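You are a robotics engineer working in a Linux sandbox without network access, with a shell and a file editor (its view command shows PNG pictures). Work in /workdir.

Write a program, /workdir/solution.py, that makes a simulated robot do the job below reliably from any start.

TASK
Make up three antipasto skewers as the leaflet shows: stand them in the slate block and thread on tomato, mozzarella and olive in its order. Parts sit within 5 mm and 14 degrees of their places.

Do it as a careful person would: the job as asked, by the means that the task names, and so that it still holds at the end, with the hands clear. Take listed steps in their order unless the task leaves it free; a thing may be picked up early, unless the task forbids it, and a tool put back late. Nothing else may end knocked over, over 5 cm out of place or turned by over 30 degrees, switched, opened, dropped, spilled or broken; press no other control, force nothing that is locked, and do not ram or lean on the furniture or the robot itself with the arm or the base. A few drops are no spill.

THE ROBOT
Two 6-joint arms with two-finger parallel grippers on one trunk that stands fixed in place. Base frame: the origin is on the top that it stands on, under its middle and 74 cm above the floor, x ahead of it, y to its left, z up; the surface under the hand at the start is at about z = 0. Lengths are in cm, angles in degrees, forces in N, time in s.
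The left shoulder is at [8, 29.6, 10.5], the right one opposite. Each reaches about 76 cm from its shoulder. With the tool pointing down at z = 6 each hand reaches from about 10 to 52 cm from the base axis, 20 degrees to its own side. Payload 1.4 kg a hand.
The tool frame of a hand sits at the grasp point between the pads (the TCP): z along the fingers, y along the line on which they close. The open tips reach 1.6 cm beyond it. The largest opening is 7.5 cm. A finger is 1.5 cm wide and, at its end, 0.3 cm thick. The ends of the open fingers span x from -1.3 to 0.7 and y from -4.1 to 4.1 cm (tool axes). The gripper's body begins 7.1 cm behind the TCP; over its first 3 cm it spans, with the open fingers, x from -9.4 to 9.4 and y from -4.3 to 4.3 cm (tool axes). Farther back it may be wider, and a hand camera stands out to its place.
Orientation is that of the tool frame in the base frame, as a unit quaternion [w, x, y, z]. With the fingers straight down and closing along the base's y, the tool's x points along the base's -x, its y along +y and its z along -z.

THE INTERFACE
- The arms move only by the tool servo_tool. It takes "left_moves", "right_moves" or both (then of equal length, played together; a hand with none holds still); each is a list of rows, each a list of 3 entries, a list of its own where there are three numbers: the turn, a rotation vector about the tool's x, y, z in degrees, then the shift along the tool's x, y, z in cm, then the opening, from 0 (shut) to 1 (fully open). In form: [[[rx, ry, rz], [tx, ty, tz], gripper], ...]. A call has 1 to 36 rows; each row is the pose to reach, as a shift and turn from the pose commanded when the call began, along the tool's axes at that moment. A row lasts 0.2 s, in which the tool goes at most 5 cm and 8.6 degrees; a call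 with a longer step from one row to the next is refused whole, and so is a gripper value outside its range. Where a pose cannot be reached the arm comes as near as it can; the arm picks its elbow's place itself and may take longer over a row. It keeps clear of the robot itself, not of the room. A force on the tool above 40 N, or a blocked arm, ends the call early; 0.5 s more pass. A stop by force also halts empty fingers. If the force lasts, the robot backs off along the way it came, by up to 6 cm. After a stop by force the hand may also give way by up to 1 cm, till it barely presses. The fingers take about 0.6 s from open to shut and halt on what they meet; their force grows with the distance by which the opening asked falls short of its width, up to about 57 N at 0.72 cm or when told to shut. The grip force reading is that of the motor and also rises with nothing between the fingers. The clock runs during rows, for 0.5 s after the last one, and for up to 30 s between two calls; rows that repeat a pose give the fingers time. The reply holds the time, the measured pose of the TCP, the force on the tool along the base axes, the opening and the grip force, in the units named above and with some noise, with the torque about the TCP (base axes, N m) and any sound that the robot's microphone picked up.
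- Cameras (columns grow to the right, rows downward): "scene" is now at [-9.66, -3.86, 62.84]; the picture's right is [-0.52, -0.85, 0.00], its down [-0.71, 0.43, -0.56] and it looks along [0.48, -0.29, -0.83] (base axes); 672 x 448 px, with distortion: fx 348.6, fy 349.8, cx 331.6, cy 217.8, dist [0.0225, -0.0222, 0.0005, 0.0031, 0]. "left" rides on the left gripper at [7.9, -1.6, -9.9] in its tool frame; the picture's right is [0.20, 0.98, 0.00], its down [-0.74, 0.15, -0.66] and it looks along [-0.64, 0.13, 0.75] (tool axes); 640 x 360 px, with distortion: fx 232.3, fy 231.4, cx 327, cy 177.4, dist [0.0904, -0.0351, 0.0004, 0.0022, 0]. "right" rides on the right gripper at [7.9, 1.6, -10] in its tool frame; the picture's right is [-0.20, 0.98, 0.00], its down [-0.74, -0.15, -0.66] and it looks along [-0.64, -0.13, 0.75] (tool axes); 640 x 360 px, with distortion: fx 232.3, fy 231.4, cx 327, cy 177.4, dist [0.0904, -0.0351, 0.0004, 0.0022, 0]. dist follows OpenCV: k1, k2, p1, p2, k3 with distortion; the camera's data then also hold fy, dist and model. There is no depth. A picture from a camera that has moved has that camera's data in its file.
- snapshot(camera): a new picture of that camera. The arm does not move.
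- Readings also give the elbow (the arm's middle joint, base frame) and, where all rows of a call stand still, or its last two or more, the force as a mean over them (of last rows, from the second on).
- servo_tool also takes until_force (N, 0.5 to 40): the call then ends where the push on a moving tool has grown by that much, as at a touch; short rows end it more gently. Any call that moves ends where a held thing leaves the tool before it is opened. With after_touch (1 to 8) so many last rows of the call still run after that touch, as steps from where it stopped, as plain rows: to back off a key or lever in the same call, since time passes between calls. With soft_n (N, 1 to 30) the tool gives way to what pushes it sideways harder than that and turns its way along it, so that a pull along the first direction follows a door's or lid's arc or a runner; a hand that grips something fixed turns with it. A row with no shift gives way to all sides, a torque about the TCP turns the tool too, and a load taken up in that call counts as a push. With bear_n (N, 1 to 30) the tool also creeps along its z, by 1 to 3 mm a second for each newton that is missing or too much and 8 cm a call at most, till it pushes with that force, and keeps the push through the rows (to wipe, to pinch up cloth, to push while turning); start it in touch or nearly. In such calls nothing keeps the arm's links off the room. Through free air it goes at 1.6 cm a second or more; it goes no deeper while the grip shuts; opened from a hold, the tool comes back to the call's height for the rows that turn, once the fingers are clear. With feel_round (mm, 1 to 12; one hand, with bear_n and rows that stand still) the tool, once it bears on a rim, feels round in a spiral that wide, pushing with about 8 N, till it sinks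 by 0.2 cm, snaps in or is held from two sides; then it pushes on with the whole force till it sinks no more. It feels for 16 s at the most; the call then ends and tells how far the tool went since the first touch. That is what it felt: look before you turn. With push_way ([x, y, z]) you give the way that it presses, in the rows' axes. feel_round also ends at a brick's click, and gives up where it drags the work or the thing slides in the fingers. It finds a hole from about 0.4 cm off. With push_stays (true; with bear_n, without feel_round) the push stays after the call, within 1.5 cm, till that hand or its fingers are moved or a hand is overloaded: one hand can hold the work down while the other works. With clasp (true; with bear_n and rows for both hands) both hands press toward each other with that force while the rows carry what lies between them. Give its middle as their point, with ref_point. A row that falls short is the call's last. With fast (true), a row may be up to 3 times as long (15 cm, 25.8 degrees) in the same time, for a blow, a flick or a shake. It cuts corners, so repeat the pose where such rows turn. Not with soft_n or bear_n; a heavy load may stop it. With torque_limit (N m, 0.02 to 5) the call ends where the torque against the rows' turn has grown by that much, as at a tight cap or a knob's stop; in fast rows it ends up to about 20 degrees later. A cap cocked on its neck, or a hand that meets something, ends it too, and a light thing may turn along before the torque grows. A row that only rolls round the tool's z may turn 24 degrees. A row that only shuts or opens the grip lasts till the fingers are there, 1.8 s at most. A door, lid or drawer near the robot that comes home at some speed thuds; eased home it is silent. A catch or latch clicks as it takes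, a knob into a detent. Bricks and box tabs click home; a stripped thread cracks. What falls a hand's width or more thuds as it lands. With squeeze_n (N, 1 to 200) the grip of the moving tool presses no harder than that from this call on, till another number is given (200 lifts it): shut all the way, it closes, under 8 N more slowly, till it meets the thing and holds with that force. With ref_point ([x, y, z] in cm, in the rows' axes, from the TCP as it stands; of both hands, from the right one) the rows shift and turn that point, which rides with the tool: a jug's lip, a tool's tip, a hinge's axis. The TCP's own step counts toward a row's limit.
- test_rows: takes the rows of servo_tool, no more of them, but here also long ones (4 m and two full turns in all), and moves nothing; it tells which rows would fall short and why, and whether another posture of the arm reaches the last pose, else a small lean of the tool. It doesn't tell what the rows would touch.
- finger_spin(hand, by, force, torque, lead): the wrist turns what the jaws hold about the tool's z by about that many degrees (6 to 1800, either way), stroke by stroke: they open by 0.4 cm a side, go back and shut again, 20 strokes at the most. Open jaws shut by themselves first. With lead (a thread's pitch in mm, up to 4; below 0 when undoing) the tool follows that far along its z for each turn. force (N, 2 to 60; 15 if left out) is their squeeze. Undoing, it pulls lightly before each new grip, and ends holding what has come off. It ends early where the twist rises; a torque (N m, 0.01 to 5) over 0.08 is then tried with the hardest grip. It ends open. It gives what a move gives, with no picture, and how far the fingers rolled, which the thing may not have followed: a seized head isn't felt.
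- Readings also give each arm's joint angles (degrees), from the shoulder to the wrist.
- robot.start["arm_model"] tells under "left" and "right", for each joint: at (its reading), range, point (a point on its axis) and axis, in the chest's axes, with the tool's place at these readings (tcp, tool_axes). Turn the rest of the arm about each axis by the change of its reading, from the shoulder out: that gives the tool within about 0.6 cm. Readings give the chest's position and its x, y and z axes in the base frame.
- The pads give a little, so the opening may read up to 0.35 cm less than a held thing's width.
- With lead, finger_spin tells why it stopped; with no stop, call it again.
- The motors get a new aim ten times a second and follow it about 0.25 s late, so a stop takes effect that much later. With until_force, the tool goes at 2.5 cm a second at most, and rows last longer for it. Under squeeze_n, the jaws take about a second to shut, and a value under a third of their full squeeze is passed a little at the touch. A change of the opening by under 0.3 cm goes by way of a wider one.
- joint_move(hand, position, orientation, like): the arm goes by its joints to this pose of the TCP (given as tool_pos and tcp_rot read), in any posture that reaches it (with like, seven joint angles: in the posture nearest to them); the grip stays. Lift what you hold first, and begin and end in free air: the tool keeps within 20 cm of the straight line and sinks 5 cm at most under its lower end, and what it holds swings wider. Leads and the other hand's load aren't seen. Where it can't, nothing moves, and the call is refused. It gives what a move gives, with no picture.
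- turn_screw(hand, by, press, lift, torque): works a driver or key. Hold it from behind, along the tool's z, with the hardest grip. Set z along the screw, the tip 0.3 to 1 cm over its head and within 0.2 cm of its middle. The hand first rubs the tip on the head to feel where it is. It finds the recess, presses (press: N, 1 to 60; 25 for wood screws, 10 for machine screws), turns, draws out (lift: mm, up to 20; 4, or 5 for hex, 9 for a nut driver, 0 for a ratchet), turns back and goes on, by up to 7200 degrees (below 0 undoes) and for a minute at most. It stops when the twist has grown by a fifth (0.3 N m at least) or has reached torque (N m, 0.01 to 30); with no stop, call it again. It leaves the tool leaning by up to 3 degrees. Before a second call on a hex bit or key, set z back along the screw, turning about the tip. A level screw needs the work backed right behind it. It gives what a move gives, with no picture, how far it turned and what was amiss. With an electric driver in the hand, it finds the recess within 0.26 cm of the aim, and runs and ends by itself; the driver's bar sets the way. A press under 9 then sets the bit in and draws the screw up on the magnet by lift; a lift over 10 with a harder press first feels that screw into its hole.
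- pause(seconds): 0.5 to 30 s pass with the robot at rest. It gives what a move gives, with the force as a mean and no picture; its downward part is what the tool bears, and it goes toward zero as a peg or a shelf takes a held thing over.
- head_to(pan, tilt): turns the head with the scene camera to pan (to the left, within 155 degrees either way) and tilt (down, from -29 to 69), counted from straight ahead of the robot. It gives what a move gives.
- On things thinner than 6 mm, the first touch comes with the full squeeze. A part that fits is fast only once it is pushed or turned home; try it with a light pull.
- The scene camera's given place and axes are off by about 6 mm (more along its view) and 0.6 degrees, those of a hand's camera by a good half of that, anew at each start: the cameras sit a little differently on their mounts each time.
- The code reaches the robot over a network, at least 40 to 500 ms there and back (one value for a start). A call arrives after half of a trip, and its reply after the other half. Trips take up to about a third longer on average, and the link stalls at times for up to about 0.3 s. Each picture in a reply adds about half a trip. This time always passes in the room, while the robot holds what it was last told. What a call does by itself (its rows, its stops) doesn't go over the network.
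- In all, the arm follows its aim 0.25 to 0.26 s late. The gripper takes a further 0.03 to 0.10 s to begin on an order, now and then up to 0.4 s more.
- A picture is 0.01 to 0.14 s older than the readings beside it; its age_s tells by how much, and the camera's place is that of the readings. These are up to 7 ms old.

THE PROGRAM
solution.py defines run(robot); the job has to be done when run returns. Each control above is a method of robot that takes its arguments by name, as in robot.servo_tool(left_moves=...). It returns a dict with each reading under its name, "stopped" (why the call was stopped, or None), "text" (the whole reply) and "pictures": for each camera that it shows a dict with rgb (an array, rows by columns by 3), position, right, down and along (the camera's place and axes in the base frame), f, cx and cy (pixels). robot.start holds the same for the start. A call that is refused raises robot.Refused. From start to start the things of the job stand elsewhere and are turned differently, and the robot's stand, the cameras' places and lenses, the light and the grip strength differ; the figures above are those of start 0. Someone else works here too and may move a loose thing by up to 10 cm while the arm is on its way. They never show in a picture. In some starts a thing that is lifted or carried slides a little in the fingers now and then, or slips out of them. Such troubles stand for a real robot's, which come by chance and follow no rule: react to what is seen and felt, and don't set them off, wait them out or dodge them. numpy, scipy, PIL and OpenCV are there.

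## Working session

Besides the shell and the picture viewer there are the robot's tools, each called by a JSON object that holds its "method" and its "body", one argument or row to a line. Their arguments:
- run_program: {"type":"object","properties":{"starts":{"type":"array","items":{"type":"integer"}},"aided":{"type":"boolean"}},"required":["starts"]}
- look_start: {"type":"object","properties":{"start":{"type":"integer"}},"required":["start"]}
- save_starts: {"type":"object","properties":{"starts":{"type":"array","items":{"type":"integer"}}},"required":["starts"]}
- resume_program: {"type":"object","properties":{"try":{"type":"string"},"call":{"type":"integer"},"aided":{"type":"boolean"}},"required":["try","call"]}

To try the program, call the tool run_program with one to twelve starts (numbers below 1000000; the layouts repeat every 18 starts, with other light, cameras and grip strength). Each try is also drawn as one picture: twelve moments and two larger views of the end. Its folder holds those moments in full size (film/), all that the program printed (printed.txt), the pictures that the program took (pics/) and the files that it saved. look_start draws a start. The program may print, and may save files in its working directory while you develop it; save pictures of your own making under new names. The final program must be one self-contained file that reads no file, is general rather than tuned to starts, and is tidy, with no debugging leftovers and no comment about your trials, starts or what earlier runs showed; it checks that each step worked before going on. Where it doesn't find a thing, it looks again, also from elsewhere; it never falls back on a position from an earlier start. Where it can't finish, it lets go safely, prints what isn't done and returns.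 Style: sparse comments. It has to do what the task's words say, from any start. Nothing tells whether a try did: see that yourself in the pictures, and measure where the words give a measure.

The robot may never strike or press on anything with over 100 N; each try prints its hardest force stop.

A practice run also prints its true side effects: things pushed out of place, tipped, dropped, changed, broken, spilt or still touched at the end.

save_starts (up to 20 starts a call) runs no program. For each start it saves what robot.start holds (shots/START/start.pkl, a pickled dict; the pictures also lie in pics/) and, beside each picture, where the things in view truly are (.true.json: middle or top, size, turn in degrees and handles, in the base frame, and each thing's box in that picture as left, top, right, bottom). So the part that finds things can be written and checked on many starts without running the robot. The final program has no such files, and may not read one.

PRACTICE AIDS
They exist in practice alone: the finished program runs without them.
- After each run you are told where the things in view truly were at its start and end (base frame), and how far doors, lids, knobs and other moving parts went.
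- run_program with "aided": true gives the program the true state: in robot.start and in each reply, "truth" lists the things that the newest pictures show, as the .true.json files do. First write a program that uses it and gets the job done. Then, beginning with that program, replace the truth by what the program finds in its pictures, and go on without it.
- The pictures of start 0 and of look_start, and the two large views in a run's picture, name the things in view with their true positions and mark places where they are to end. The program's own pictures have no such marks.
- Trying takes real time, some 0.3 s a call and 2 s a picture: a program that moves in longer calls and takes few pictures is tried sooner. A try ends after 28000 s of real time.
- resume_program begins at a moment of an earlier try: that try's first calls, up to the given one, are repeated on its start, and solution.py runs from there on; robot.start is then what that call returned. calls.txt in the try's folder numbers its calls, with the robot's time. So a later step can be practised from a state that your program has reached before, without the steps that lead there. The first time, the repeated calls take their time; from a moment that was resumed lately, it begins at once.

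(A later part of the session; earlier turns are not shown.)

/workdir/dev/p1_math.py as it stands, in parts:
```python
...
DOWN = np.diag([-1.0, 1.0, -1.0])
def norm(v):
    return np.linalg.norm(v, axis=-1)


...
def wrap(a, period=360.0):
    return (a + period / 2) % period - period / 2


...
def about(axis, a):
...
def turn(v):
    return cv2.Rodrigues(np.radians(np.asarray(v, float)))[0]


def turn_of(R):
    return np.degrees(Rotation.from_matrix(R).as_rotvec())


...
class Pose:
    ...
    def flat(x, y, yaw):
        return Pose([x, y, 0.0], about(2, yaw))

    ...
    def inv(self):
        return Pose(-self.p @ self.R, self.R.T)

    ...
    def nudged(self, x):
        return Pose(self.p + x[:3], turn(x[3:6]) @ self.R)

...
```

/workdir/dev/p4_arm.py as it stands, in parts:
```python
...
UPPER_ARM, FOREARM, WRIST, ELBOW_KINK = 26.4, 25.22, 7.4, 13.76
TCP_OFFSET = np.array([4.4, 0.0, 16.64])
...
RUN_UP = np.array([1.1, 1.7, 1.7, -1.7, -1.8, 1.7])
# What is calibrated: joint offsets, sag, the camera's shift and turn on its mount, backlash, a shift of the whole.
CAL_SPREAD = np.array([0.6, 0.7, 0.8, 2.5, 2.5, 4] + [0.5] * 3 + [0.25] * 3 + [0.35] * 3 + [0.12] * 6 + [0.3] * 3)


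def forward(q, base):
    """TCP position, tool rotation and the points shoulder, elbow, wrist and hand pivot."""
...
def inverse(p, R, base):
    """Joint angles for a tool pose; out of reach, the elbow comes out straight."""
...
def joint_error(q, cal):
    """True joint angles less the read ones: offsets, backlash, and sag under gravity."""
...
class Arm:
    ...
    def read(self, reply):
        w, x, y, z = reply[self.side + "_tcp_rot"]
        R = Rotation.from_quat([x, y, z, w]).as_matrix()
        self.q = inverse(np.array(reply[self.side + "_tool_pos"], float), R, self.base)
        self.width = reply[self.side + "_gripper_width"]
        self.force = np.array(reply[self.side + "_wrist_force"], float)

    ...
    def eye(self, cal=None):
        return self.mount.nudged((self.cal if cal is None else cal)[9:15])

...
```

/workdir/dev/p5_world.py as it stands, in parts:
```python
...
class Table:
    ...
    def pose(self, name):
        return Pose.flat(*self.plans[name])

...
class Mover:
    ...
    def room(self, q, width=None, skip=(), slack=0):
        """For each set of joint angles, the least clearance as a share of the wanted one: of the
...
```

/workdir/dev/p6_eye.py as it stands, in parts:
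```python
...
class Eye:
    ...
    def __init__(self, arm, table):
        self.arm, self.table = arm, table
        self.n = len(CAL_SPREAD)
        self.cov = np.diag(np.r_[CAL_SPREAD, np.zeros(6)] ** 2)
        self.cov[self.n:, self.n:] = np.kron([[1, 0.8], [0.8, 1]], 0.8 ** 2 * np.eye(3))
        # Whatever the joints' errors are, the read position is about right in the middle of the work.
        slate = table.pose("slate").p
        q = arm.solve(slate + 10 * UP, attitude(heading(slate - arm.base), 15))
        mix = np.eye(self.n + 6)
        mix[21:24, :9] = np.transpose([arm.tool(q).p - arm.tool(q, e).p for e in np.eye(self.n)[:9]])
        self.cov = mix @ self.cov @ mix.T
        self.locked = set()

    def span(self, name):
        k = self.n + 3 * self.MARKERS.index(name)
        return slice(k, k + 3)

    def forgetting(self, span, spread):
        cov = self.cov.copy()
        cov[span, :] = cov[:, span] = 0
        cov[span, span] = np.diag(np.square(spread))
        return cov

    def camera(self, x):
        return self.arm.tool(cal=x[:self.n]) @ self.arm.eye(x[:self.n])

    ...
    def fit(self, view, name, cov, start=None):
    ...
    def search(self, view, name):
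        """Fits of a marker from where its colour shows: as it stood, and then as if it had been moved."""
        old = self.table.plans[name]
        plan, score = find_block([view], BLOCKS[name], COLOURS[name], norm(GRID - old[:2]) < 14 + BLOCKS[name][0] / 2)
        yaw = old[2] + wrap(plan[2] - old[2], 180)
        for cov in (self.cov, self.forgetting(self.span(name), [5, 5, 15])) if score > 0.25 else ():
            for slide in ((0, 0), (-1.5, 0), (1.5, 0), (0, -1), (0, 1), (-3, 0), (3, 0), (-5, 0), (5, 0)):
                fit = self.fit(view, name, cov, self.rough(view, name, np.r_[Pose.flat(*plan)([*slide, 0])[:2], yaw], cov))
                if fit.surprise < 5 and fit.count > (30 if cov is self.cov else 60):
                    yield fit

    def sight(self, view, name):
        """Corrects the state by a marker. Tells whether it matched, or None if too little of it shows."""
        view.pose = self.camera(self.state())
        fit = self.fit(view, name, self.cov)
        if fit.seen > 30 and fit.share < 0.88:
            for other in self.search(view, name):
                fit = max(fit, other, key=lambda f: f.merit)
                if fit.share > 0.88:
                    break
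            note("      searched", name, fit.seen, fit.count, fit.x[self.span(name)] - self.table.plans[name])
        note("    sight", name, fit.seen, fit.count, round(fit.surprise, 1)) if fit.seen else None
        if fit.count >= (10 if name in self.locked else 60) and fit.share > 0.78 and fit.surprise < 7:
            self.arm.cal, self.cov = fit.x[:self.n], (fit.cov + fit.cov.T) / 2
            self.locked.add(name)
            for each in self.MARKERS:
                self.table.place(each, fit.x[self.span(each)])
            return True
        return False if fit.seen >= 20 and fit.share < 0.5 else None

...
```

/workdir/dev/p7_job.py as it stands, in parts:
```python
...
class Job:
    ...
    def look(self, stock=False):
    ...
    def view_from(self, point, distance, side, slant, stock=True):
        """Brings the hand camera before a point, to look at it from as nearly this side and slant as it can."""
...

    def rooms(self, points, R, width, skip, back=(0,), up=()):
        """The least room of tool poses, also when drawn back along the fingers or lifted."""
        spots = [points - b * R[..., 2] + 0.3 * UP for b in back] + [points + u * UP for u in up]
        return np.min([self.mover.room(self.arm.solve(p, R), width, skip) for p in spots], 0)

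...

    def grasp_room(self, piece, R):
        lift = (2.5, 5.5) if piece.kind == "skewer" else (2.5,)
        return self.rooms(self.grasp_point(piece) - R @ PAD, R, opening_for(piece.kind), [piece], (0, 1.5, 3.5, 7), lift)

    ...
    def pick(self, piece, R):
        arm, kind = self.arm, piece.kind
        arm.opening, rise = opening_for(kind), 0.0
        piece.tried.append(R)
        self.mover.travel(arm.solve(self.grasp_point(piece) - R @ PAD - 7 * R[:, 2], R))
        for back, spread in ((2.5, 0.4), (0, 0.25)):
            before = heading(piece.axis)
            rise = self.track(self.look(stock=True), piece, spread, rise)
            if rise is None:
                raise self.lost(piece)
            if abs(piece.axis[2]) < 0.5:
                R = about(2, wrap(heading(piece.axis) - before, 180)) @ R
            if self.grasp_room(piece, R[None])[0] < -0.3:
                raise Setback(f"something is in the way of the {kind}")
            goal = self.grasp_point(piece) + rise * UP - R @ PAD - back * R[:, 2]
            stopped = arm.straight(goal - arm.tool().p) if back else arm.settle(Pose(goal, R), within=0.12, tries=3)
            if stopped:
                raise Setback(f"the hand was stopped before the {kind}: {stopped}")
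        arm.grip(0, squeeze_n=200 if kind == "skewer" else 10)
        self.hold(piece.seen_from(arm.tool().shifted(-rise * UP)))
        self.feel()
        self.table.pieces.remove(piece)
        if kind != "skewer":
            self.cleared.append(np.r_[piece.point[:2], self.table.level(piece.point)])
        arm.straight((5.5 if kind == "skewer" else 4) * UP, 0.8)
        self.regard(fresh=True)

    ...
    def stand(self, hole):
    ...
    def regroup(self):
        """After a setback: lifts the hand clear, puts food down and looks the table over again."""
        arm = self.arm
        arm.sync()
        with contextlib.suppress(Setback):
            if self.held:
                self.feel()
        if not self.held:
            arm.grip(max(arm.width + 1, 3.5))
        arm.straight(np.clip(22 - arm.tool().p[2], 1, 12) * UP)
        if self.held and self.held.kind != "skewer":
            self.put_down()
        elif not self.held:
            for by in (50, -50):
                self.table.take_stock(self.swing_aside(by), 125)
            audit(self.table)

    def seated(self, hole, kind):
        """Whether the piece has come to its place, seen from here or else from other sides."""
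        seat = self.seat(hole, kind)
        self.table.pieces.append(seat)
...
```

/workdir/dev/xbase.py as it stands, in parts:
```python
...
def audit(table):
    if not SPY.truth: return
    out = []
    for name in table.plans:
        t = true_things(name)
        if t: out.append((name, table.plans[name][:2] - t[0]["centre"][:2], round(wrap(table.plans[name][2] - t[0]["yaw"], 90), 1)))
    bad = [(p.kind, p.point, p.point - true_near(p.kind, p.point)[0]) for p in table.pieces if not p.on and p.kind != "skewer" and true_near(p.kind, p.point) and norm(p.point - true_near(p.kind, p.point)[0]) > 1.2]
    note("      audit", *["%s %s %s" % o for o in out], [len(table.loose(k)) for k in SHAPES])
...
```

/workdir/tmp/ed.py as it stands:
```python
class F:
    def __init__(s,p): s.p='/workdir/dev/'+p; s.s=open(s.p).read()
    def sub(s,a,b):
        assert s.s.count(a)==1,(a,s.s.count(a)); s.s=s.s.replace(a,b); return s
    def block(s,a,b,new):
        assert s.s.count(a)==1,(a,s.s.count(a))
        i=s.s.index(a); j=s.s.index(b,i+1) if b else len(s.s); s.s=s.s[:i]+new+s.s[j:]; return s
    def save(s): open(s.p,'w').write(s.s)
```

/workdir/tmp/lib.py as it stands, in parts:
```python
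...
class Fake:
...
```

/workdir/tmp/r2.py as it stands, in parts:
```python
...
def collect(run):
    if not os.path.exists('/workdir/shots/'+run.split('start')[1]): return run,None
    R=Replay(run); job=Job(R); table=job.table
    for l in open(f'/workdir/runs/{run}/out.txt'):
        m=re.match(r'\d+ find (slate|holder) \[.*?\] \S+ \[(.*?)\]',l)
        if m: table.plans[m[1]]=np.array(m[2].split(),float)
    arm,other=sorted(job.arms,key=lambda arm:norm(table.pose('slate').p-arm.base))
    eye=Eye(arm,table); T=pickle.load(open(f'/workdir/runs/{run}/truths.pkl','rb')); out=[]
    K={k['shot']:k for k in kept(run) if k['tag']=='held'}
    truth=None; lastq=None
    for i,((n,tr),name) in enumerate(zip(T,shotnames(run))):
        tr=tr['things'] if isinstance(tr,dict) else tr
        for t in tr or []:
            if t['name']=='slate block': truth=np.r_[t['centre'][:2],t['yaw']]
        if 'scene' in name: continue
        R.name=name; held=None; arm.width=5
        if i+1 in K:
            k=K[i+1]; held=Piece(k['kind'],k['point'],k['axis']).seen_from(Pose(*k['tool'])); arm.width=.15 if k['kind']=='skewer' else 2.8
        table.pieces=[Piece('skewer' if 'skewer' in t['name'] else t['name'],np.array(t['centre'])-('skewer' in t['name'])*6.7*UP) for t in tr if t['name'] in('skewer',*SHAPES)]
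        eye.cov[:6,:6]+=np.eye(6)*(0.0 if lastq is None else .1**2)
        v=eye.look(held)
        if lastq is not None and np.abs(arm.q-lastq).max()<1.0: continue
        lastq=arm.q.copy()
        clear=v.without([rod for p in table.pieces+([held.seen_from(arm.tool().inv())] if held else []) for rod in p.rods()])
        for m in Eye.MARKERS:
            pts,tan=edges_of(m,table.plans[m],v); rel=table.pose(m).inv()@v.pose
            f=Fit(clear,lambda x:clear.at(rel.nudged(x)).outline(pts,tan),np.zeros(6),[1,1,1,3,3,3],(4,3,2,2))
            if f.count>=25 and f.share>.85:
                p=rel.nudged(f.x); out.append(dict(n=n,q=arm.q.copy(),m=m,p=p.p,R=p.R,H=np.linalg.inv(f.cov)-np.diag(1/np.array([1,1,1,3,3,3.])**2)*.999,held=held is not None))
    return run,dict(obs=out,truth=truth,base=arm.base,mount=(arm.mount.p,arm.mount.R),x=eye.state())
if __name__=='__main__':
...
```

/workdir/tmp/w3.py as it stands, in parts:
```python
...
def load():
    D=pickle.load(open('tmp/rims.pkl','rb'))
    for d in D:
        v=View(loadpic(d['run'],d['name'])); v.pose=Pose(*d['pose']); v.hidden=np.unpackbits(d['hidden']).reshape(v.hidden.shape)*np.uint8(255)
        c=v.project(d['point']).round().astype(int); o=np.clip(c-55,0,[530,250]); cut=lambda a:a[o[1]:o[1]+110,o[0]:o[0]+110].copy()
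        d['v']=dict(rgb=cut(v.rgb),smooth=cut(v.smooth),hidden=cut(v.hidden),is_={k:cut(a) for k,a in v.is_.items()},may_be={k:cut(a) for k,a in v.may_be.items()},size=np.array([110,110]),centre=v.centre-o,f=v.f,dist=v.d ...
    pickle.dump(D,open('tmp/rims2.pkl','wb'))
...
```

```bash
cd /workdir && cat > tmp/r3.py <<'EOF'
from lib import *
D=pickle.load(open('/workdir/tmp/obs.pkl','rb'))
# extra error terms: name -> spreads ; linearised batch estimate and marginal likelihood
GROUPS=dict(off=[.6,.7,.8,2.5,2.5,4],sag=[.5]*3,mount=[.25]*3+[.35]*3,shift=[.3]*3,plans=[1,1,1,1,1,1.],
  gain=[.01]*6,ecc=[.4]*12,tilt=[.3,.3],links=[.15]*4,sag56=[.5,.5,.5],twist=[.3]*5)
IDX={};k=0
for g,s in GROUPS.items(): IDX[g]=slice(k,k+len(s)); k+=len(s)
N=k
def cam(q,x,b,base,mount):
    g=lambda n:x[IDX[n]]
    e=g('off')+b+g('gain')*(q-[0,0,100,60,0,0])
    r=np.radians(q); e=e+g('ecc')[:6]*np.sin(r)+g('ecc')[6:]*np.cos(r)
    hand=np.sin(r[1:4].sum()); s=g('sag'); s2=g('sag56')
    e[1]+=s[0]*(np.sin(r[1])+.5*hand); e[2]+=s[1]*hand; e[3]+=s[2]*hand
    e[4]+=s2[0]*np.sin(r[4])*np.cos(r[1:4].sum())+s2[1]*np.sin(r[5]); e[3]+=s2[2]*np.cos(r[5])
    q=q+e; L=g('links'); tw=g('twist')
    Z=about(0,g('tilt')[0])@about(1,g('tilt')[1])@about(2,q[0])
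    sh=base+g('shift')+(2+L[3])*Z[:,0]; Z=Z@about(0,tw[0])
    A=Z@about(1,q[1]); el=sh+(UPPER_ARM+L[0])*A[:,2]; A=A@about(0,tw[1])@about(2,tw[2])
    A=A@about(1,q[2]-ELBOW_KINK); wr=el+(FOREARM+L[1])*A[:,2]; A=A@about(0,tw[3])@about(2,tw[4])
    A=A@about(1,q[3]+ELBOW_KINK-180); pv=wr-(WRIST+L[2])*A[:,2]
    R=A@about(0,q[4])@DOWN@about(2,q[5])
    return Pose(pv+R@TCP_OFFSET,R)@Pose(*mount).nudged(g('mount'))
def lin(d):
    x0=np.zeros(N); x=d['x']; x0[IDX['off']]=x[:6]; x0[IDX['sag']]=x[6:9]; x0[IDX['mount']]=x[9:15]; x0[IDX['shift']]=x[21:24]
    plans=x[24:].copy(); mean=np.zeros(N)
    t=d['truth']; mean[IDX['plans']][:3]=np.r_[t[:2]-plans[:2],wrap(t[2]-plans[2],180)]
    def res(o,x,b):
        k=3*(o['m']=='holder'); P=Pose.flat(*(plans+x[IDX['plans']])[k:k+3]).inv()@cam(o['q'],x,b,d['base'],d['mount'])
        return np.r_[P.p-o['p'],turn_of(P.R@o['R'].T)]
    out={}
    for o in d['obs']:
        r=res(o,x0,np.zeros(6)); J=np.array([(res(o,x0+1e-3*e,np.zeros(6))-r)/1e-3 for e in np.eye(N)]).T
        w,V=np.linalg.eigh(o['H']); W=(V*np.sqrt(np.maximum(w,0))).T
        out.setdefault(o['n'],[]).append((W@(r-J@x0),W@J,o['q']))
    return [(np.concatenate([a[0] for a in v]),np.concatenate([a[1] for a in v]),v[0][2],n) for n,v in out.items()],mean
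if not os.path.exists('/workdir/tmp/lin.pkl'):
    pickle.dump({r:lin(d) for r,d in D.items()},open('/workdir/tmp/lin.pkl','wb'))
LIN=pickle.load(open('/workdir/tmp/lin.pkl','rb'))
def solve(run,spread,back=.12,noise=1.0):
    obs,mean=LIN[run]; H=np.diag(1/spread**2); g=H@mean; c=mean@H@mean; ld=2*np.log(spread).sum()
    for r,J,q,n in obs:
        B=J[:,IDX['off']]*back; S=noise**2*np.eye(len(r))+B@B.T; Si=np.linalg.inv(S)
        H=H+J.T@Si@J; g=g-J.T@Si@r; c+=r@Si@r; ld+=np.linalg.slogdet(S)[1]
    x=np.linalg.solve(H,g)
    return x,c-g@x+ld+np.linalg.slogdet(H)[1],np.sqrt(np.diag(np.linalg.inv(H)))
def spreads(on,**scale):
    s=np.concatenate([np.array(v,float)*(scale.get(g,1) if g in on else 1e-4) for g,v in GROUPS.items()])
    s[IDX['plans']]=[.04,.04,.35,1,1,1]; return s
BASE=['off','sag','mount','shift','plans']
if __name__=='__main__':
    tot=lambda s,**k:sum(solve(r,s,**k)[1] for r in LIN)
    b=tot(spreads(BASE)); print('base',b)
    for g in GROUPS:
        if g not in BASE: print(g,round(tot(spreads(BASE+[g]))-b))
    print('all',tot(spreads(list(GROUPS)))-b)
    for g in GROUPS: print(' without',g,round(tot(spreads([h for h in GROUPS if h!=g]))-b))
    X=np.array([solve(r,spreads(list(GROUPS)))[0] for r in LIN])
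    for g in GROUPS: print(g,(X[:,IDX[g]].mean(0)*(100 if g=='gain' else 1)),(X[:,IDX[g]].std(0)*(100 if g=='gain' else 1)))
EOF
sleep 240; ls -la tmp/obs.pkl; cat /tmp/bash_jobs.1000/2609e0a2ce13/stdout
```

```text
ls: cannot access 'tmp/obs.pkl': No such file or directory
```

```bash
cd /workdir && python3 - <<'EOF'
s=open('tmp/r2.py').read()
s=s.replace('''        v=eye.look(held)
        if lastq is not None and np.abs(arm.q-lastq).max()<1.0: continue
        lastq=arm.q.copy()
''','''        j=json.load(open(f'/workdir/runs/{run}/pics/{name}.json')); here=np.array(j['position'])
        if lastq is not None and norm(here-lastq)<1.5: continue
        lastq=here; cnt+=1
        if cnt==5: eye.search=lambda *a: []
        eye.cov[:6,:6]+=np.eye(6)*.1**2
        v=eye.look(held)
''').replace("truth=None; lastq=None","truth=None; lastq=None; cnt=0").replace("        eye.cov[:6,:6]+=np.eye(6)*(0.0 if lastq is None else .1**2)\n","")
s=s.replace("    return run,dict(obs=out","    print(run,cnt,len(out),flush=True)\n    return run,dict(obs=out")
open('tmp/r2.py','w').write(s)
EOF
time OMP_NUM_THREADS=1 OPENBLAS_NUM_THREADS=1 PYTHONPATH=$PYTHONPATH:tmp timeout 560 python3 tmp/r2.py | tr '\n' ';' | cut -c1-1000
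```

```text
021_start108 77 66;021_start111 77 76;021_start113 122 45;021_start112 122 78;021_start114 77 44;021_start115 89 39;021_start118 71 76;021_start120 84 77;021_start125 148 48;023_start112 89 61;023_start125 130 45;024_start109 77 59;024_start116 80 77;024_start117 79 89;024_start119 81 85;024_start121 93 85;024_start122 100 99;024_start123 79 75;024_start124 84 59;024_start125 109 45;026_start126 10 16;026_start128 8 11;024_start131 88 44;026_start129 9 14;026_start132 9 14;026_start130 9 12;026_start133 8 10;026_start136 9 14;026_start139 9 15;026_start138 9 13;026_start140 9 14;{'021_start108': 66, '021_start111': 76, '021_start112': 78, '021_start113': 45, '021_start114': 44, '021_start115': 39, '021_start118': 76, '021_start120': 77, '021_start125': 48, '023_start112': 61, '023_start125': 45, '024_start109': 59, '024_start116': 77, '024_start117': 89, '024_start119': 85, '024_start121': 85, '024_start122': 99, '024_start123': 75, '024_start124': 59, '024_start125': 45, '024_start131
real	2m51.119s
user	4m42.708s
sys	0m2.511s
```

```bash
cd /workdir && time OMP_NUM_THREADS=1 OPENBLAS_NUM_THREADS=1 PYTHONPATH=$PYTHONPATH:tmp timeout 560 python3 tmp/r3.py
```

```text
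base 30402.58051714047
gain 89
ecc 8
tilt -3579
links -203
sag56 -74
twist -810
all -3097.078376461035
 without off -1223
 without sag -3107
 without mount -1160
 without shift 2636
 without plans -3097
 without gain -3216
 without ecc -3171
 without tilt -716
 without links -3101
 without sag56 -3162
 without twist -3221
off [ 0.11  0.05  0.26 -0.26  0.19 -0.94] [0.38 0.31 0.35 2.03 1.52 2.51]
sag [0.11 0.06 0.24] [0.11 0.18 0.22]
mount [-0.07  0.   -0.07 -0.06  0.1  -0.01] [0.29 0.14 0.24 0.19 0.13 0.06]
shift [-0.1   0.03 -0.06] [0.82 0.19 0.12]
plans [-0.09  0.01 -0.08 -0.09  0.02 -0.08] [0.13 0.21 0.24 0.16 0.21 0.24]
gain [-0.12  0.42  0.   -0.11 -0.14  0.02] [0.26 0.34 0.18 0.29 0.26 0.12]
ecc [-0.08  0.08  0.02  0.01 -0.04 -0.01 -0.13  0.17 -0.02  0.04  0.02  0.  ] [0.12 0.07 0.08 0.08 0.07 0.07 0.18 0.21 0.06 0.09 0.05 0.1 ]
tilt [ 0.01 -0.66] [0.1  0.37]
links [0.01 0.04 0.01 0.01] [0.05 0.06 0.06 0.07]
sag56 [ 0.05 -0.03  0.05] [0.1  0.16 0.14]
twist [-0.02 -0.   -0.01  0.05  0.  ] [0.09 0.11 0.13 0.1  0.1 ]
real	0m32.493s
user	0m29.007s
sys	0m0.159s
```

```bash
cd /workdir && cat > tmp/r4.py <<'EOF'
from r3 import *
s=spreads(BASE+['tilt'],tilt=5,shift=5)
for r in LIN:
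    x,c,sd=solve(r,s); st=Fake(int(r.split('start')[1])).start
    print(r,int(r.split('start')[1])%18,'tilt',x[IDX['tilt']],sd[IDX['tilt']],'shift',x[IDX['shift']],'off',x[:6],'chest',st['chest position'],st['chest axes'][2],D[r]['base'])
tot=lambda s,**k:sum(solve(r,s,**k)[1] for r in LIN)
b=tot(s)
for g in GROUPS:
    if g not in BASE+['tilt']: print(g,[round(tot(spreads(BASE+['tilt',g],tilt=5,shift=5,**{g:f}))-b) for f in (.3,1)])
for bk in (.05,.08,.12,.16,.2): print('back',bk,[round(tot(s,back=bk,noise=n)-b) for n in (.7,1,1.4)])
EOF
OMP_NUM_THREADS=1 OPENBLAS_NUM_THREADS=1 PYTHONPATH=$PYTHONPATH:tmp timeout 560 python3 tmp/r4.py
```

```text
021_start108 0 tilt [-0.19 -0.78] [0.09 0.11] shift [-0.2  -0.16 -0.02] off [-0.53  0.29  0.4  -0.69  2.94 -4.11] chest [0.01, 0.01, 10.48] [0.0, 0.0, 1.0] [  6.  -30.   10.5]
021_start111 3 tilt [-0.05 -0.72] [0.08 0.08] shift [-0.45 -0.11 -0.1 ] off [-0.    0.11  0.46 -1.14 -0.16  2.87] chest [0.01, -0.02, 10.48] [0.0, 0.0, 1.0] [  6.  -30.   10.5]
021_start112 4 tilt [ 0.02 -0.99] [0.04 0.05] shift [-1.01 -0.04 -0.08] off [-0.2   0.82  0.2  -2.49  0.78  0.34] chest [-0.01, 0.01, 10.49] [0.0, 0.0, 1.0] [  6.  -30.   10.5]
021_start113 5 tilt [-0.01 -1.36] [0.07 0.07] shift [ 0.68 -0.22 -0.27] off [-0.38  0.64  0.46  1.36  1.47  1.33] chest [0.0, 0.02, 10.5] [0.0, 0.0, 1.0] [ 6.  30.  10.5]
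021_start114 6 tilt [ 0.04 -0.9 ] [0.08 0.06] shift [ 0.4   0.04 -0.39] off [-0.18  0.3   0.14  1.18  0.56 -1.23] chest [-0.01, 0.01, 10.51] [0.0, 0.0, 1.0] [ 6.  30.  10.5]
021_start115 7 tilt [ 0.03 -1.38] [0.06 0.05] shift [-0.05 -0.31 -0.6 ] off [-0.5   0.9   0.11 -0.1   2.77 -0.25] chest [-0.01, 0.0, 10.49] [0.0, 0.0, 1.0] [  6.  -30.   10.5]
021_start118 10 tilt [-0.01 -0.8 ] [0.09 0.09] shift [ 0.42  0.24 -0.3 ] off [ 0.11  0.21  0.49  0.65 -0.13 -3.33] chest [0.01, 0.01, 10.5] [0.0, 0.0, 1.0] [  6.  -30.   10.5]
021_start120 12 tilt [-0.02 -1.01] [0.06 0.08] shift [ 1.97  0.61 -0.49] off [ 0.11  0.13  0.87  3.93 -1.76 -4.62] chest [-0.01, 0.01, 10.49] [0.0, 0.0, 1.0] [  6.  -30.   10.5]
021_start125 17 tilt [-0.04 -0.88] [0.07 0.07] shift [-0.92  0.22 -0.1 ] off [ 0.22  0.52 -0.03 -2.35 -1.5   0.32] chest [-0.01, -0.01, 10.5] [0.0, 0.0, 1.0] [ 6.  30.  10.5]
023_start112 4 tilt [ 0.03 -1.06] [0.06 0.08] shift [-1.01 -0.06 -0.19] off [-0.19  0.74  0.01 -2.41  0.84  0.39] chest [-0.01, 0.01, 10.49] [0.0, 0.0, 1.0] [  6.  -30.   10.5]
023_start125 17 tilt [-0.06 -0.81] [0.07 0.07] shift [-0.86  0.18 -0.03] off [ 0.25  0.45  0.24 -2.51 -1.34  0.33] chest [-0.01, -0.01, 10.5] [0.0, 0.0, 1.0] [ 6.  30.  10.5]
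024_start109 1 tilt [ 0.22 -0.82] [0.06 0.07] shift [-0.45 -0.04 -0.22] off [ 0.17  0.43 -0.06 -1.13  0.45 -0.03] chest [-0.02, 0.01, 10.5] [0.0, 0.0, 1.0] [  6.  -30.   10.5]
024_start116 8 tilt [ 0.02 -0.82] [0.08 0.1 ] shift [-1.33  0.17 -0.03] off [ 0.16  0.32  0.23 -3.1  -0.79  0.04] chest [0.02, 0.0, 10.5] [0.0, 0.0, 1.0] [  6.  -30.   10.5]
024_start117 9 tilt [-0.16 -0.52] [0.07 0.1 ] shift [-1.43  0.18  0.05] off [-0.15 -0.04  0.42 -3.62  0.72 -4.43] chest [-0.01, -0.01, 10.49] [0.0, 0.0, 1.0] [  6.  -30.   10.5]
024_start119 11 tilt [ 0.02 -1.01] [0.07 0.08] shift [ 0.92  0.15 -0.43] off [ 0.22  0.45  0.14  2.36 -0.77 -2.29] chest [-0.0, -0.01, 10.5] [0.0, 0.0, 1.0] [  6.  -30.   10.5]
024_start121 13 tilt [ 0.11 -0.91] [0.07 0.08] shift [-0.12  0.12 -0.08] off [ 0.31  0.52  0.07 -0.22 -1.25  0.96] chest [0.01, 0.0, 10.5] [0.0, 0.0, 1.0] [  6.  -30.   10.5]
024_start122 14 tilt [-0.32 -0.78] [0.06 0.07] shift [ 1.34 -0.14 -0.2 ] off [-0.37  0.51  0.67  2.76  2.44 -4.98] chest [0.01, 0.0, 10.49] [0.0, 0.0, 1.0] [  6.  -30.   10.5]
024_start123 15 tilt [-0.02 -1.08] [0.08 0.1 ] shift [ 0.73  0.6  -0.14] off [ 0.35  0.3   0.68  1.39 -2.11 -3.17] chest [-0.01, 0.01, 10.48] [0.0, 0.0, 1.0] [  6.  -30.   10.5]
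024_start124 16 tilt [ 0.14 -0.57] [0.06 0.07] shift [-1.38  0.23 -0.17] off [ 0.49  0.18  0.59 -3.5  -2.62  1.43] chest [-0.0, 0.01, 10.49] [0.0, 0.0, 1.0] [  6.  -30.   10.5]
024_start125 17 tilt [-0.05 -0.79] [0.07 0.07] shift [-0.89  0.21 -0.05] off [ 0.2   0.39  0.12 -2.44 -1.41  0.27] chest [-0.01, -0.01, 10.5] [0.0, 0.0, 1.0] [ 6.  30.  10.5]
024_start131 5 tilt [ 0.06 -1.21] [0.08 0.07] shift [ 0.6  -0.37 -0.23] off [-0.49  0.41  0.48  1.32  1.5   1.19] chest [-0.0, -0.01, 10.51] [0.0, 0.0, 1.0] [ 6.  30.  10.5]
026_start126 0 tilt [ 0.14 -0.49] [0.27 0.5 ] shift [-0.28 -0.12  0.29] off [-0.48 -0.08  0.4  -0.77  2.66 -4.37] chest [-0.0, 0.01, 10.5] [0.0, 0.0, 1.0] [  6.  -30.   10.5]
026_start128 2 tilt [ 0.13 -0.86] [0.24 0.37] shift [-0.3  -0.12 -0.08] off [-0.2   0.22  0.08 -0.61  0.3   4.3 ] chest [0.0, 0.01, 10.52] [0.0, 0.0, 1.0] [  6.  -30.   10.5]
026_start129 3 tilt [-0.17 -1.05] [0.29 0.57] shift [-0.16 -0.1  -0.7 ] off [-0.1   0.09 -0.24 -0.11  0.32  2.37] chest [0.0, -0.0, 10.5] [0.0, 0.0, 1.0] [  6.  -30.   10.5]
026_start130 4 tilt [-0.1  -1.11] [0.15 0.18] shift [-1.11 -0.17 -0.2 ] off [-0.16  0.89 -0.07 -2.59  0.8   0.82] chest [0.01, 0.0, 10.5] [0.0, 0.0, 1.0] [  6.  -30.   10.5]
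026_start132 6 tilt [ 0.1  -0.74] [0.21 0.18] shift [ 0.49 -0.03 -0.11] off [-0.1   0.27  0.28  0.95  0.29 -0.87] chest [0.01, 0.01, 10.49] [0.0, 0.0, 1.0] [ 6.  30.  10.5]
026_start133 7 tilt [-0.22 -1.2 ] [0.13 0.14] shift [-0.14 -0.31 -0.38] off [-0.6   0.66  0.04 -0.15  2.72 -0.18] chest [0.01, -0.0, 10.49] [0.0, 0.0, 1.0] [  6.  -30.   10.5]
026_start136 10 tilt [-0.04 -0.75] [0.28 0.53] shift [ 0.41  0.14 -0.42] off [ 0.11  0.    0.19  1.08  0.03 -3.1 ] chest [0.01, 0.0, 10.51] [0.0, 0.0, 1.0] [  6.  -30.   10.5]
026_start138 12 tilt [-0.05  0.21] [0.27 0.53] shift [ 1.82  0.44 -0.27] off [ 0.37 -0.57  0.08  4.19 -1.89 -4.4 ] chest [-0.01, 0.01, 10.5] [0.0, 0.0, 1.0] [  6.  -30.   10.5]
026_start139 13 tilt [ 0.11 -0.54] [0.27 0.46] shift [-0.02  0.22 -0.16] off [ 0.34  0.02  0.06 -0.02 -1.26  0.75] chest [0.01, 0.02, 10.52] [0.0, 0.0, 1.0] [  6.  -30.   10.5]
026_start140 14 tilt [-0.37 -0.47] [0.27 0.57] shift [ 1.28 -0.35 -0.07] off [-0.1   0.01  0.3   3.07  2.62 -4.75] chest [-0.0, -0.01, 10.52] [0.0, 0.0, 1.0] [  6.  -30.   10.5]
gain [49, 223]
ecc [13, 164]
links [-19, 22]
sag56 [3, 51]
twist [15, 135]
back 0.05 [-549, -1515, -410]
back 0.08 [-1012, -1440, -58]
back 0.12 [141, 0, 1444]
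back 0.16 [1527, 1533, 2977]
back 0.2 [2859, 2949, 4377]
```

```bash
cd /workdir && cat > tmp/r5.py <<'EOF'
from r3 import *
import r3
tot=lambda s,**k:sum(solve(r,s,**k)[1] for r in LIN)
s=spreads(BASE+['tilt'],tilt=3,shift=4)
b=tot(s,back=.07); print(b)
for g in GROUPS:
    if g not in BASE+['tilt']: print(g,[round(tot(spreads(BASE+['tilt',g],tilt=3,shift=4,**{g:f}),back=.07)-b) for f in (.3,1,4)])
for g in ('sag','mount','off'): print(g,[round(tot(spreads(BASE+['tilt'],tilt=3,shift=4,**{g:f}),back=.07)-b) for f in (.01,.5,2)])
bk=np.full(6,.07)
for j in range(6):
    print('joint',j,[round(tot(s,back=np.where(np.arange(6)==j,v,bk))-b) for v in (.02,.04,.1,.14)])
full=[r for r in LIN if not r.startswith('026')]
X=np.array([solve(r,s,back=.07)[0] for r in full])
for g in BASE+['tilt']: print(g,X[:,IDX[g]].mean(0),X[:,IDX[g]].std(0))
EOF
OMP_NUM_THREADS=1 OPENBLAS_NUM_THREADS=1 PYTHONPATH=$PYTHONPATH:tmp timeout 560 python3 tmp/r5.py; grep -n "cal\b\|cal\[" dev/p[1-7]*.py | cut -c1-170
```

```text
25025.99527620363
gain [-47, 108, 518]
ecc [-114, -22, 561]
links [-58, -30, 191]
sag56 [-15, 21, 195]
twist [-45, 59, 402]
sag [815, 36, 62]
mount [7141, 156, 94]
off [42920, -11, 184]
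joint 0 [1509, 648, -107, 64]
joint 1 [-130, -108, 176, 454]
joint 2 [-382, -281, 342, 788]
joint 3 [-182, -149, 220, 543]
joint 4 [314, 93, 108, 368]
joint 5 [3, -42, 156, 442]
off [-0.03  0.4   0.34 -0.52  0.04 -0.91] [0.3  0.23 0.24 2.17 1.57 2.27]
sag [ 0.5  -0.11  0.24] [0.2  0.2  0.27]
mount [-0.07  0.02 -0.22 -0.09  0.07 -0.02] [0.23 0.15 0.26 0.17 0.16 0.07]
shift [-0.13  0.07 -0.22] [0.94 0.25 0.17]
plans [-0.07  0.   -0.05 -0.08  0.02 -0.05] [0.12 0.2  0.21 0.14 0.19 0.21]
tilt [-0.01 -0.9 ] [0.11 0.22]
dev/p1_math.py:111:    def local(self, points):
dev/p2_view.py:66:            if np.all(self.pose.local(ends)[:, 2] > r + 0.5) and angle(ends - self.pose.p, self.pose.R[:, 2]).min() < 70:
dev/p2_view.py:78:        q = self.pose.local(points)
dev/p2_view.py:114:        points = points[self.pose.local(points)[:, 2] > 0.5]
dev/p3_find.py:62:    parts = [block_edges(BLOCKS[name], Pose.flat(*plan).local(view.pose.p))]
dev/p3_find.py:172:    size = 2 * int(0.6 * view.f[0] / max(view.pose.local(piece.point)[2], 8)) + 1
dev/p3_find.py:200:        point = view.pose.local(view.on_level(uv, 1.5))
dev/p4_arm.py:46:def joint_error(q, cal):
dev/p4_arm.py:48:    error = np.broadcast_to(cal[:6] + cal[15:21], np.shape(q)).copy()
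dev/p4_arm.py:50:    error[..., 1] += cal[6] * (np.sin(np.radians(q[..., 1])) + 0.5 * hand)
dev/p4_arm.py:51:    error[..., 2] += cal[7] * hand
dev/p4_arm.py:52:    error[..., 3] += cal[8] * hand
dev/p4_arm.py:70:        self.cal = np.zeros(len(CAL_SPREAD))
dev/p4_arm.py:82:    def tool(self, q=None, cal=None):
dev/p4_arm.py:83:        q, cal = self.q if q is None else q, self.cal if cal is None else cal
dev/p4_arm.py:84:        return Pose(*forward(q + joint_error(q, cal), self.base + cal[21:])[:2])
dev/p4_arm.py:86:    def eye(self, cal=None):
dev/p4_arm.py:87:        return self.mount.nudged((self.cal if cal is None else cal)[9:15])
dev/p4_arm.py:90:        true = inverse(np.asarray(p, float), R, self.base + self.cal[21:])
dev/p4_arm.py:91:        return true - joint_error(true - self.cal[:6], self.cal)
dev/p4_arm.py:150:        return [[turn_of(self.aim.R.T @ r).tolist(), self.aim.local(x).tolist(), grip] for x, r in zip(p, R)]
dev/p5_world.py:49:        return Piece(self.kind, pose.local(self.point), self.axis @ pose.R)
dev/p5_world.py:178:            if name in self.plans and np.all(np.abs(self.pose(name).local(point)[:2]) < np.array(size[:2]) / 2):
dev/p5_world.py:186:                near = np.minimum(near, box_distance(self.pose(name).local(points), size))
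dev/p5_world.py:188:            near = np.minimum(near, leaflet_distance(self.pose("leaflet").local(points)) - 0.7)
dev/p6_eye.py:34:        return self.arm.tool(cal=x[:self.n]) @ self.arm.eye(x[:self.n])
dev/p6_eye.py:37:        return np.concatenate([self.arm.cal] + [self.table.plans[name] for name in self.MARKERS])
dev/p6_eye.py:83:            self.arm.cal, self.cov = fit.x[:self.n], (fit.cov + fit.cov.T) / 2
dev/p6_eye.py:92:        arm.cal[15:21] = 0
dev/p7_job.py:373:        note("  regard", kind, round(fit.share, 2), fit.count, "moved", tool.R.T @ (new.point - seen.point), "depth", round(depth, 2), "at", tool.local(
```

```bash
cd /workdir && sed -n 1,60p runs/026_start126/out.txt | cut -c1-190 | awk '$1>=22'; python3 - <<'EOF'
import glob,re,collections
c=collections.Counter()
for d in glob.glob('/workdir/runs/024_*'):
    L=open(d+'/out.txt').read().split('\n')
    for i,l in enumerate(L):
        if ' align ' in l:
            n=l.split()[0]; s=[x.split() for x in L[max(i-8,0):i] if x.startswith(n+' ') and ' sight ' in x]
            a={x[2]:int(x[4]) for x in s}
            c[(min(a.get('slate',0)//10*10,50), a.get('holder',0)>=10)]+=1
print(sorted(c.items()))
EOF
```

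```text
22     anchor 159 203 [ 0.26 -0.44  0.23]
22 find leaflet [ 61.5  -16.   -50.75] 0.91 [ 60.94 -16.27 -49.18] 0.82 98
22 find holder [ 53.  -44.5 136. ] 0.71 [ 52.91 -44.48 134.84] 0.72 76
22 find board [20.5 -8.5 44. ] 0.86 [20.58 -8.72 45.31] 0.83 150
25     sight slate 179 178 2.4
25     sight holder 63 62 1.6
28       searched slate 152 152 [-0.57 -0.16  0.04]
28     sight slate 152 152 3.2
28     sight holder 79 77 0.4
31     sight slate 177 177 1.9
31     sight holder 90 90 0.7
34     sight slate 112 112 2.1
34     sight holder 52 52 0.9
34       audit slate [ 0.09 -0.17] 0.2 leaflet [ 1.39 -0.68] -0.2 [3, 3, 3]
35   grasp skewer [ 52.81 -43.58   0.6 ] lean 20.0 pitch 20.0 yaw 0.0 2.14
37     sight holder 15 15 0.8
37       audit slate [ 0.1  -0.18] 0.1 leaflet [ 1.39 -0.68] -0.2 [3, 3, 3]
37 track skewer 33 33 True [ 0.07 -0.02  0.  ] [ 52.88 -43.62   0.6 ] 0.0 (array([ 52.7, -43.5,   7.3]), 0)
37 SETBACK something is in the way of the skewer
43     anchor 42 44 [-0.01 -0.53 -0.56]
46     anchor 158 203 [ 0.23 -0.43  0.16]
46       audit slate [ 0.1  -0.18] 0.1 board [-0.27  0.12] 0.2 [3, 3, 3]
47   grasp skewer [ 48.91 -39.72   0.6 ] lean 20.0 pitch 20.0 yaw 0.0 2.14
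49     sight slate 9 9 1.1
49     sight holder 82 82 1.3
49       audit slate [ 0.12 -0.17] 0.2 leaflet [ 1.39 -0.68] -0.2 [3, 3, 3]
49 track skewer 32 33 True [ 0.08 -0.01  0.  ] [ 49.03 -39.72   0.6 ] 0.0 (array([ 48.8, -39.6,   7.3]), 0)
51     sight holder 34 34 1.0
51       audit slate [ 0.16 -0.17] 0.2 leaflet [ 1.39 -0.68] -0.2 [3, 3, 3]
51 track skewer 31 33 True [ 0. -0.  0.] [ 49.07 -39.71   0.6 ] 0.0 (array([ 48.8, -39.6,   7.3]), 0)
56     sight holder 27 27 0.9
56   regard skewer 0.98 41 moved [ 0.03  0.02 -0.11] depth -0.11 at [2.94 0.03 8.87] 0.19
62     sight slate 42 42 1.0
62     sight holder 93 93 0.9
62   regard skewer 0.95 40 moved [-0.01 -0.02  0.01] depth 0.02 at [2.94 0.   8.88] 0.19
62 align [ 0.04 -0.03  0.03] 
64     sight slate 35 35 0.6
64     sight holder 94 94 1.0
64 Traceback (most recent call last):
  File "solution.py", line 1860, in run
    Job(SPY).run()
    ~~~~~~~~~~~~^^
  File "solution.py", line 1796, in run
    self.place(*steps[0])
    ~~~~~~~~~~^^^^^^^^^^^
  File "solution.py", line 1753, in place
    self.stand(hole) if kind == "skewer" else self.thread(hole)
    ~~~~~~~~~~^^^^^^
  File "solution.py", line 1644, in stand
    seen, fit = max((s.fitted(view, 0.1, slide=0.2, reaches=(4, 3, 2, 2)) for s in starts), key=lambda f: f[1].share)
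                ~~~^^^^^^^^^^^^^^^^^^^^^^^^^^^^^^^^^^^^^^^^^^^^^^^^^^^^^^^^^^^^^^^^^^^^^^^^^^^^^^^^^^^^^^^^^^^^^^^^^^
  File "solution.py", line 1644, in <genexpr>
    seen, fit = max((s.fitted(view, 0.1, slide=0.2, reaches=(4, 3, 2, 2)) for s in starts), key=lambda f: f[1].share)
[((10, False), 3), ((10, True), 2), ((20, False), 11), ((20, True), 28), ((30, False), 11), ((30, True), 13), ((40, False), 8), ((40, True), 20), ((50, False), 33), ((50, True), 96)]
```

```bash
cd /workdir && cat > tmp/e_b.py <<'EOF'
from ed import F
F('p4_arm.py').sub('''# What is calibrated: joint offsets, sag, the camera's shift and turn on its mount, backlash, a shift of the whole.
CAL_SPREAD = np.array([0.6, 0.7, 0.8, 2.5, 2.5, 4] + [0.5] * 3 + [0.25] * 3 + [0.35] * 3 + [0.12] * 6 + [0.3] * 3)
''','''# What is calibrated: joint offsets, sag, the camera's shift and turn on its mount, backlash, the stand's shift and tilt.
OFFSETS, SAG, MOUNT, BACKLASH, SHIFT, TILT = (slice(*k) for k in itertools.pairwise((0, 6, 9, 15, 21, 24, 26)))
CAL_MEAN = np.r_[0, 0.4, 0.35, 0, 0, 0, 0.5, -0.1, 0.25, [0] * 12, 0, 0, -0.2, 0, -0.9]
CAL_SPREAD = np.r_[0.5, 0.5, 0.5, 2.5, 2.5, 4, [0.4] * 3, [0.25] * 3, [0.35] * 3, 0.1, [0.07] * 5, [0.3] * 3, 0.2, 0.4]
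''').sub('''    error = np.broadcast_to(cal[:6] + cal[15:21], np.shape(q)).copy()
    hand = np.sin(np.radians(q[..., 1:4].sum(-1)))
    error[..., 1] += cal[6] * (np.sin(np.radians(q[..., 1])) + 0.5 * hand)
    error[..., 2] += cal[7] * hand
    error[..., 3] += cal[8] * hand
''','''    error = np.broadcast_to(cal[OFFSETS] + cal[BACKLASH], np.shape(q)).copy()
    hand = np.sin(np.radians(q[..., 1:4].sum(-1)))
    error[..., 1:4] += cal[SAG] * np.stack([np.sin(np.radians(q[..., 1])) + 0.5 * hand, hand, hand], -1)
''').sub('self.cal = np.zeros(len(CAL_SPREAD))','self.cal = CAL_MEAN.copy()'
).sub('''    def tool(self, q=None, cal=None):''','''    def stand(self, cal):
        return Pose(self.base + cal[SHIFT], turn([*cal[TILT], 0]))

    def tool(self, q=None, cal=None):''').sub('return Pose(*forward(q + joint_error(q, cal), self.base + cal[21:])[:2])','return self.stand(cal) @ Pose(*forward(q + joint_error(q, cal), 0)[:2])'
).sub('else cal)[9:15])','else cal)[MOUNT])').sub('''        true = inverse(np.asarray(p, float), R, self.base + self.cal[21:])
        return true - joint_error(true - self.cal[:6], self.cal)''','''        pose = self.stand(self.cal).inv() @ Pose(p, R)
        true = inverse(pose.p, pose.R, 0)
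        return true - joint_error(true - self.cal[OFFSETS], self.cal)''').save()
F('p6_eye.py').sub('''        mix[21:24, :9] = np.transpose([arm.tool(q).p - arm.tool(q, e).p for e in np.eye(self.n)[:9]])''','''        mix[SHIFT, OFFSETS] = np.transpose([arm.tool(q).p - arm.tool(q, arm.cal + e).p for e in np.eye(self.n)[OFFSETS]])'''
).sub('''        arm.cal[15:21] = 0
        self.cov = self.forgetting(slice(15, 21), CAL_SPREAD[15:21])
        self.cov[:6, :6] += np.eye(6) * 0.02 ** 2
''','''        arm.cal[BACKLASH] = 0
        self.cov = self.loosened(self.forgetting(BACKLASH, CAL_SPREAD[BACKLASH]), 0.02)
''').sub('''    def camera(self, x):''','''    def loosened(self, cov, by):
        return cov + np.diag(by ** 2 * (np.arange(len(cov)) < OFFSETS.stop))

    def camera(self, x):''').sub('''        for cov in (self.cov, self.forgetting(self.span(name), [5, 5, 15])) if score > 0.25 else ():''','''        cases = (self.loosened(self.cov, 0.3), 30), (self.forgetting(self.span(name), [5, 5, 15]), 60)
        for cov, least in cases if score > 0.25 else ():''').sub('fit.count > (30 if cov is self.cov else 60)','fit.count > least'
).sub('''        fit = self.fit(view, name, self.cov)
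''','''        fit = first = self.fit(view, name, self.cov)
''').sub('return False if fit.seen >= 20 and fit.share < 0.5 else None','return False if first.seen >= 20 and first.share < 0.5 else None').save()
F('p7_job.py').sub('def rooms(self, points, R, width, skip, back=(0,), up=()):','def rooms(self, points, R, width, skip, back=(0,), up=(), slack=0):'
).sub('self.mover.room(self.arm.solve(p, R), width, skip) for p in spots','self.mover.room(self.arm.solve(p, R), width, skip, slack) for p in spots'
).sub('def grasp_room(self, piece, R):','def grasp_room(self, piece, R, slack=0):').sub('[piece], (0, 1.5, 3.5, 7), lift)','[piece], (0, 1.5, 3.5, 7), lift, slack)'
).sub('self.grasp_room(piece, R[None])[0] < -0.3','self.grasp_room(piece, R[None], slack=3)[0] < -0.3'
).sub('''            audit(self.table)

    def seated''','''            audit(self.table)
        with contextlib.suppress(Setback):
            self.view_from(self.table.pose("slate").p, 34, 0, 37)

    def seated''').save()
EOF
PYTHONPATH=$PYTHONPATH:tmp python3 tmp/e_b.py; python3 dev/build.py xbase.py; PYTHONPATH=$PYTHONPATH:tmp python3 tmp/r1.py 026/133 56 | grep -v " q " | tr '\n' '|' | sed 's/  */ /g'; python3 -c "
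import sys; sys.path.insert(0,'tmp')
from lib import *
a=Arm(Fake(133),'right'); q=np.array([[30,10,100,50,20,30.],[80,-10,90,70,-20,3]]); t=a.tool(q); print(a.solve(t.p,t.R)-q, a.solve(t.p[0],t.R[0])-q[0], a.solve(t.p[0],t.R).shape)"
```

```text
 sight slate 120 120 2.0| sight holder 80 80 0.7| sight slate 151 151 1.2| sight slate 187 174 2.5| sight holder 86 80 0.8| sight slate 171 158 3.4| sight holder 88 87 0.9| sight holder 52 51 1.1| sight holder 57 56 1.1| sight holder 43 42 1.0| sight slate 45 45 1.0| sight slate 43 43 0.7|[[-0. -0. -0.  0.  0. -0.]
 [ 0.  0. -0.  0. -0.  0.]] [-0. -0. -0.  0.  0. -0.] (2, 6)
```

{"method": "run_program", "body": {
  "starts": [133],
  "aided": true
}}

```text
start 133: the program ran to its end; ended at 146 s after 111 calls; force stops 0; side effects: sk skewer1 is still touched; picture: runs/029_start133/film.png
truly, at the start (base frame, cm): buffet skewer middle [14.8, -17.0, 7.3], turned 135.0 degrees; cherry tomato middle [39.5, -26.5, 1.3], turned 52.0 degrees; mozzarella ball middle [20.6, -47.4, 1.3], turned 157.0 degrees; pitted olive middle [31.0, -16.1, 1.4], turned -123.0 degrees; buffet skewer middle [11.0, -13.1, 7.3], turned 135.0 degrees; pitted olive middle [31.7, -21.2, 1.4], turned 120.0 degrees; mozzarella ball middle [51.4, -44.6, 2.5], turned -118.0 degrees; cherry tomato middle [52.3, -57.9, 1.3], turned 155.0 degrees; buffet skewer middle [7.1, -9.2, 7.3], turned 135.0 degrees; cherry tomato middle [42.9, -32.8, 1.3], turned -176.0 degrees; mozzarella ball middle [32.0, -58.6, 1.3], turned 69.0 degrees; pitted olive middle [31.9, -51.9, 1.4], turned 30.0 degrees; leaflet middle [-0.2, -51.1, 13.3], turned 138.0 degrees; mozzarella tub middle [25.7, -87.5, 3.8], turned 126.0 degrees; beech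 board middle [42.4, -48.1, 0.6], turned 135.0 degrees; slate block middle [27.2, -29.3, 1.4], turned 135.0 degrees
truly, at the end (base frame, cm): buffet skewer middle [14.8, -17.0, 7.3], turned 135.0 degrees; cherry tomato middle [39.5, -26.5, 1.3], turned 52.0 degrees; pitted olive middle [31.0, -16.1, 1.4], turned -123.0 degrees; buffet skewer middle [30.9, -29.0, 19.0], turned -55.0 degrees; pitted olive middle [31.7, -21.2, 1.4], turned 120.0 degrees; mozzarella ball middle [51.4, -44.6, 2.5], turned -118.0 degrees; cherry tomato middle [52.3, -57.9, 1.3], turned 155.0 degrees; buffet skewer middle [32.5, -34.7, 7.7], turned 38.0 degrees; cherry tomato middle [42.9, -32.8, 1.3], turned -176.0 degrees; mozzarella ball middle [32.0, -58.6, 1.3], turned 69.0 degrees; pitted olive middle [31.9, -51.9, 1.4], turned 30.0 degrees; slate block middle [27.2, -29.3, 1.4], turned 135.0 degrees; beech board middle [42.4, -48.1, 0.6], turned 135.0 degrees; leaflet middle [-0.2, -51.1, 13.3], turned 138.0 degrees
Not done: the skewer sits badly in the hand
  still missing: skewer at hole 2
  still missing: skewer at hole 3
  still missing: tomato at hole 1
  still missing: olive at hole 2
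  still missing: tomato at hole 3
  still missing: mozzarella at hole 1
  still missing: mozzarella at hole 2
  still missing: mozzarella at hole 3
  still missing: olive at hole 1
  still missing: tomato at hole 2
  still missing: olive at hole 3
```

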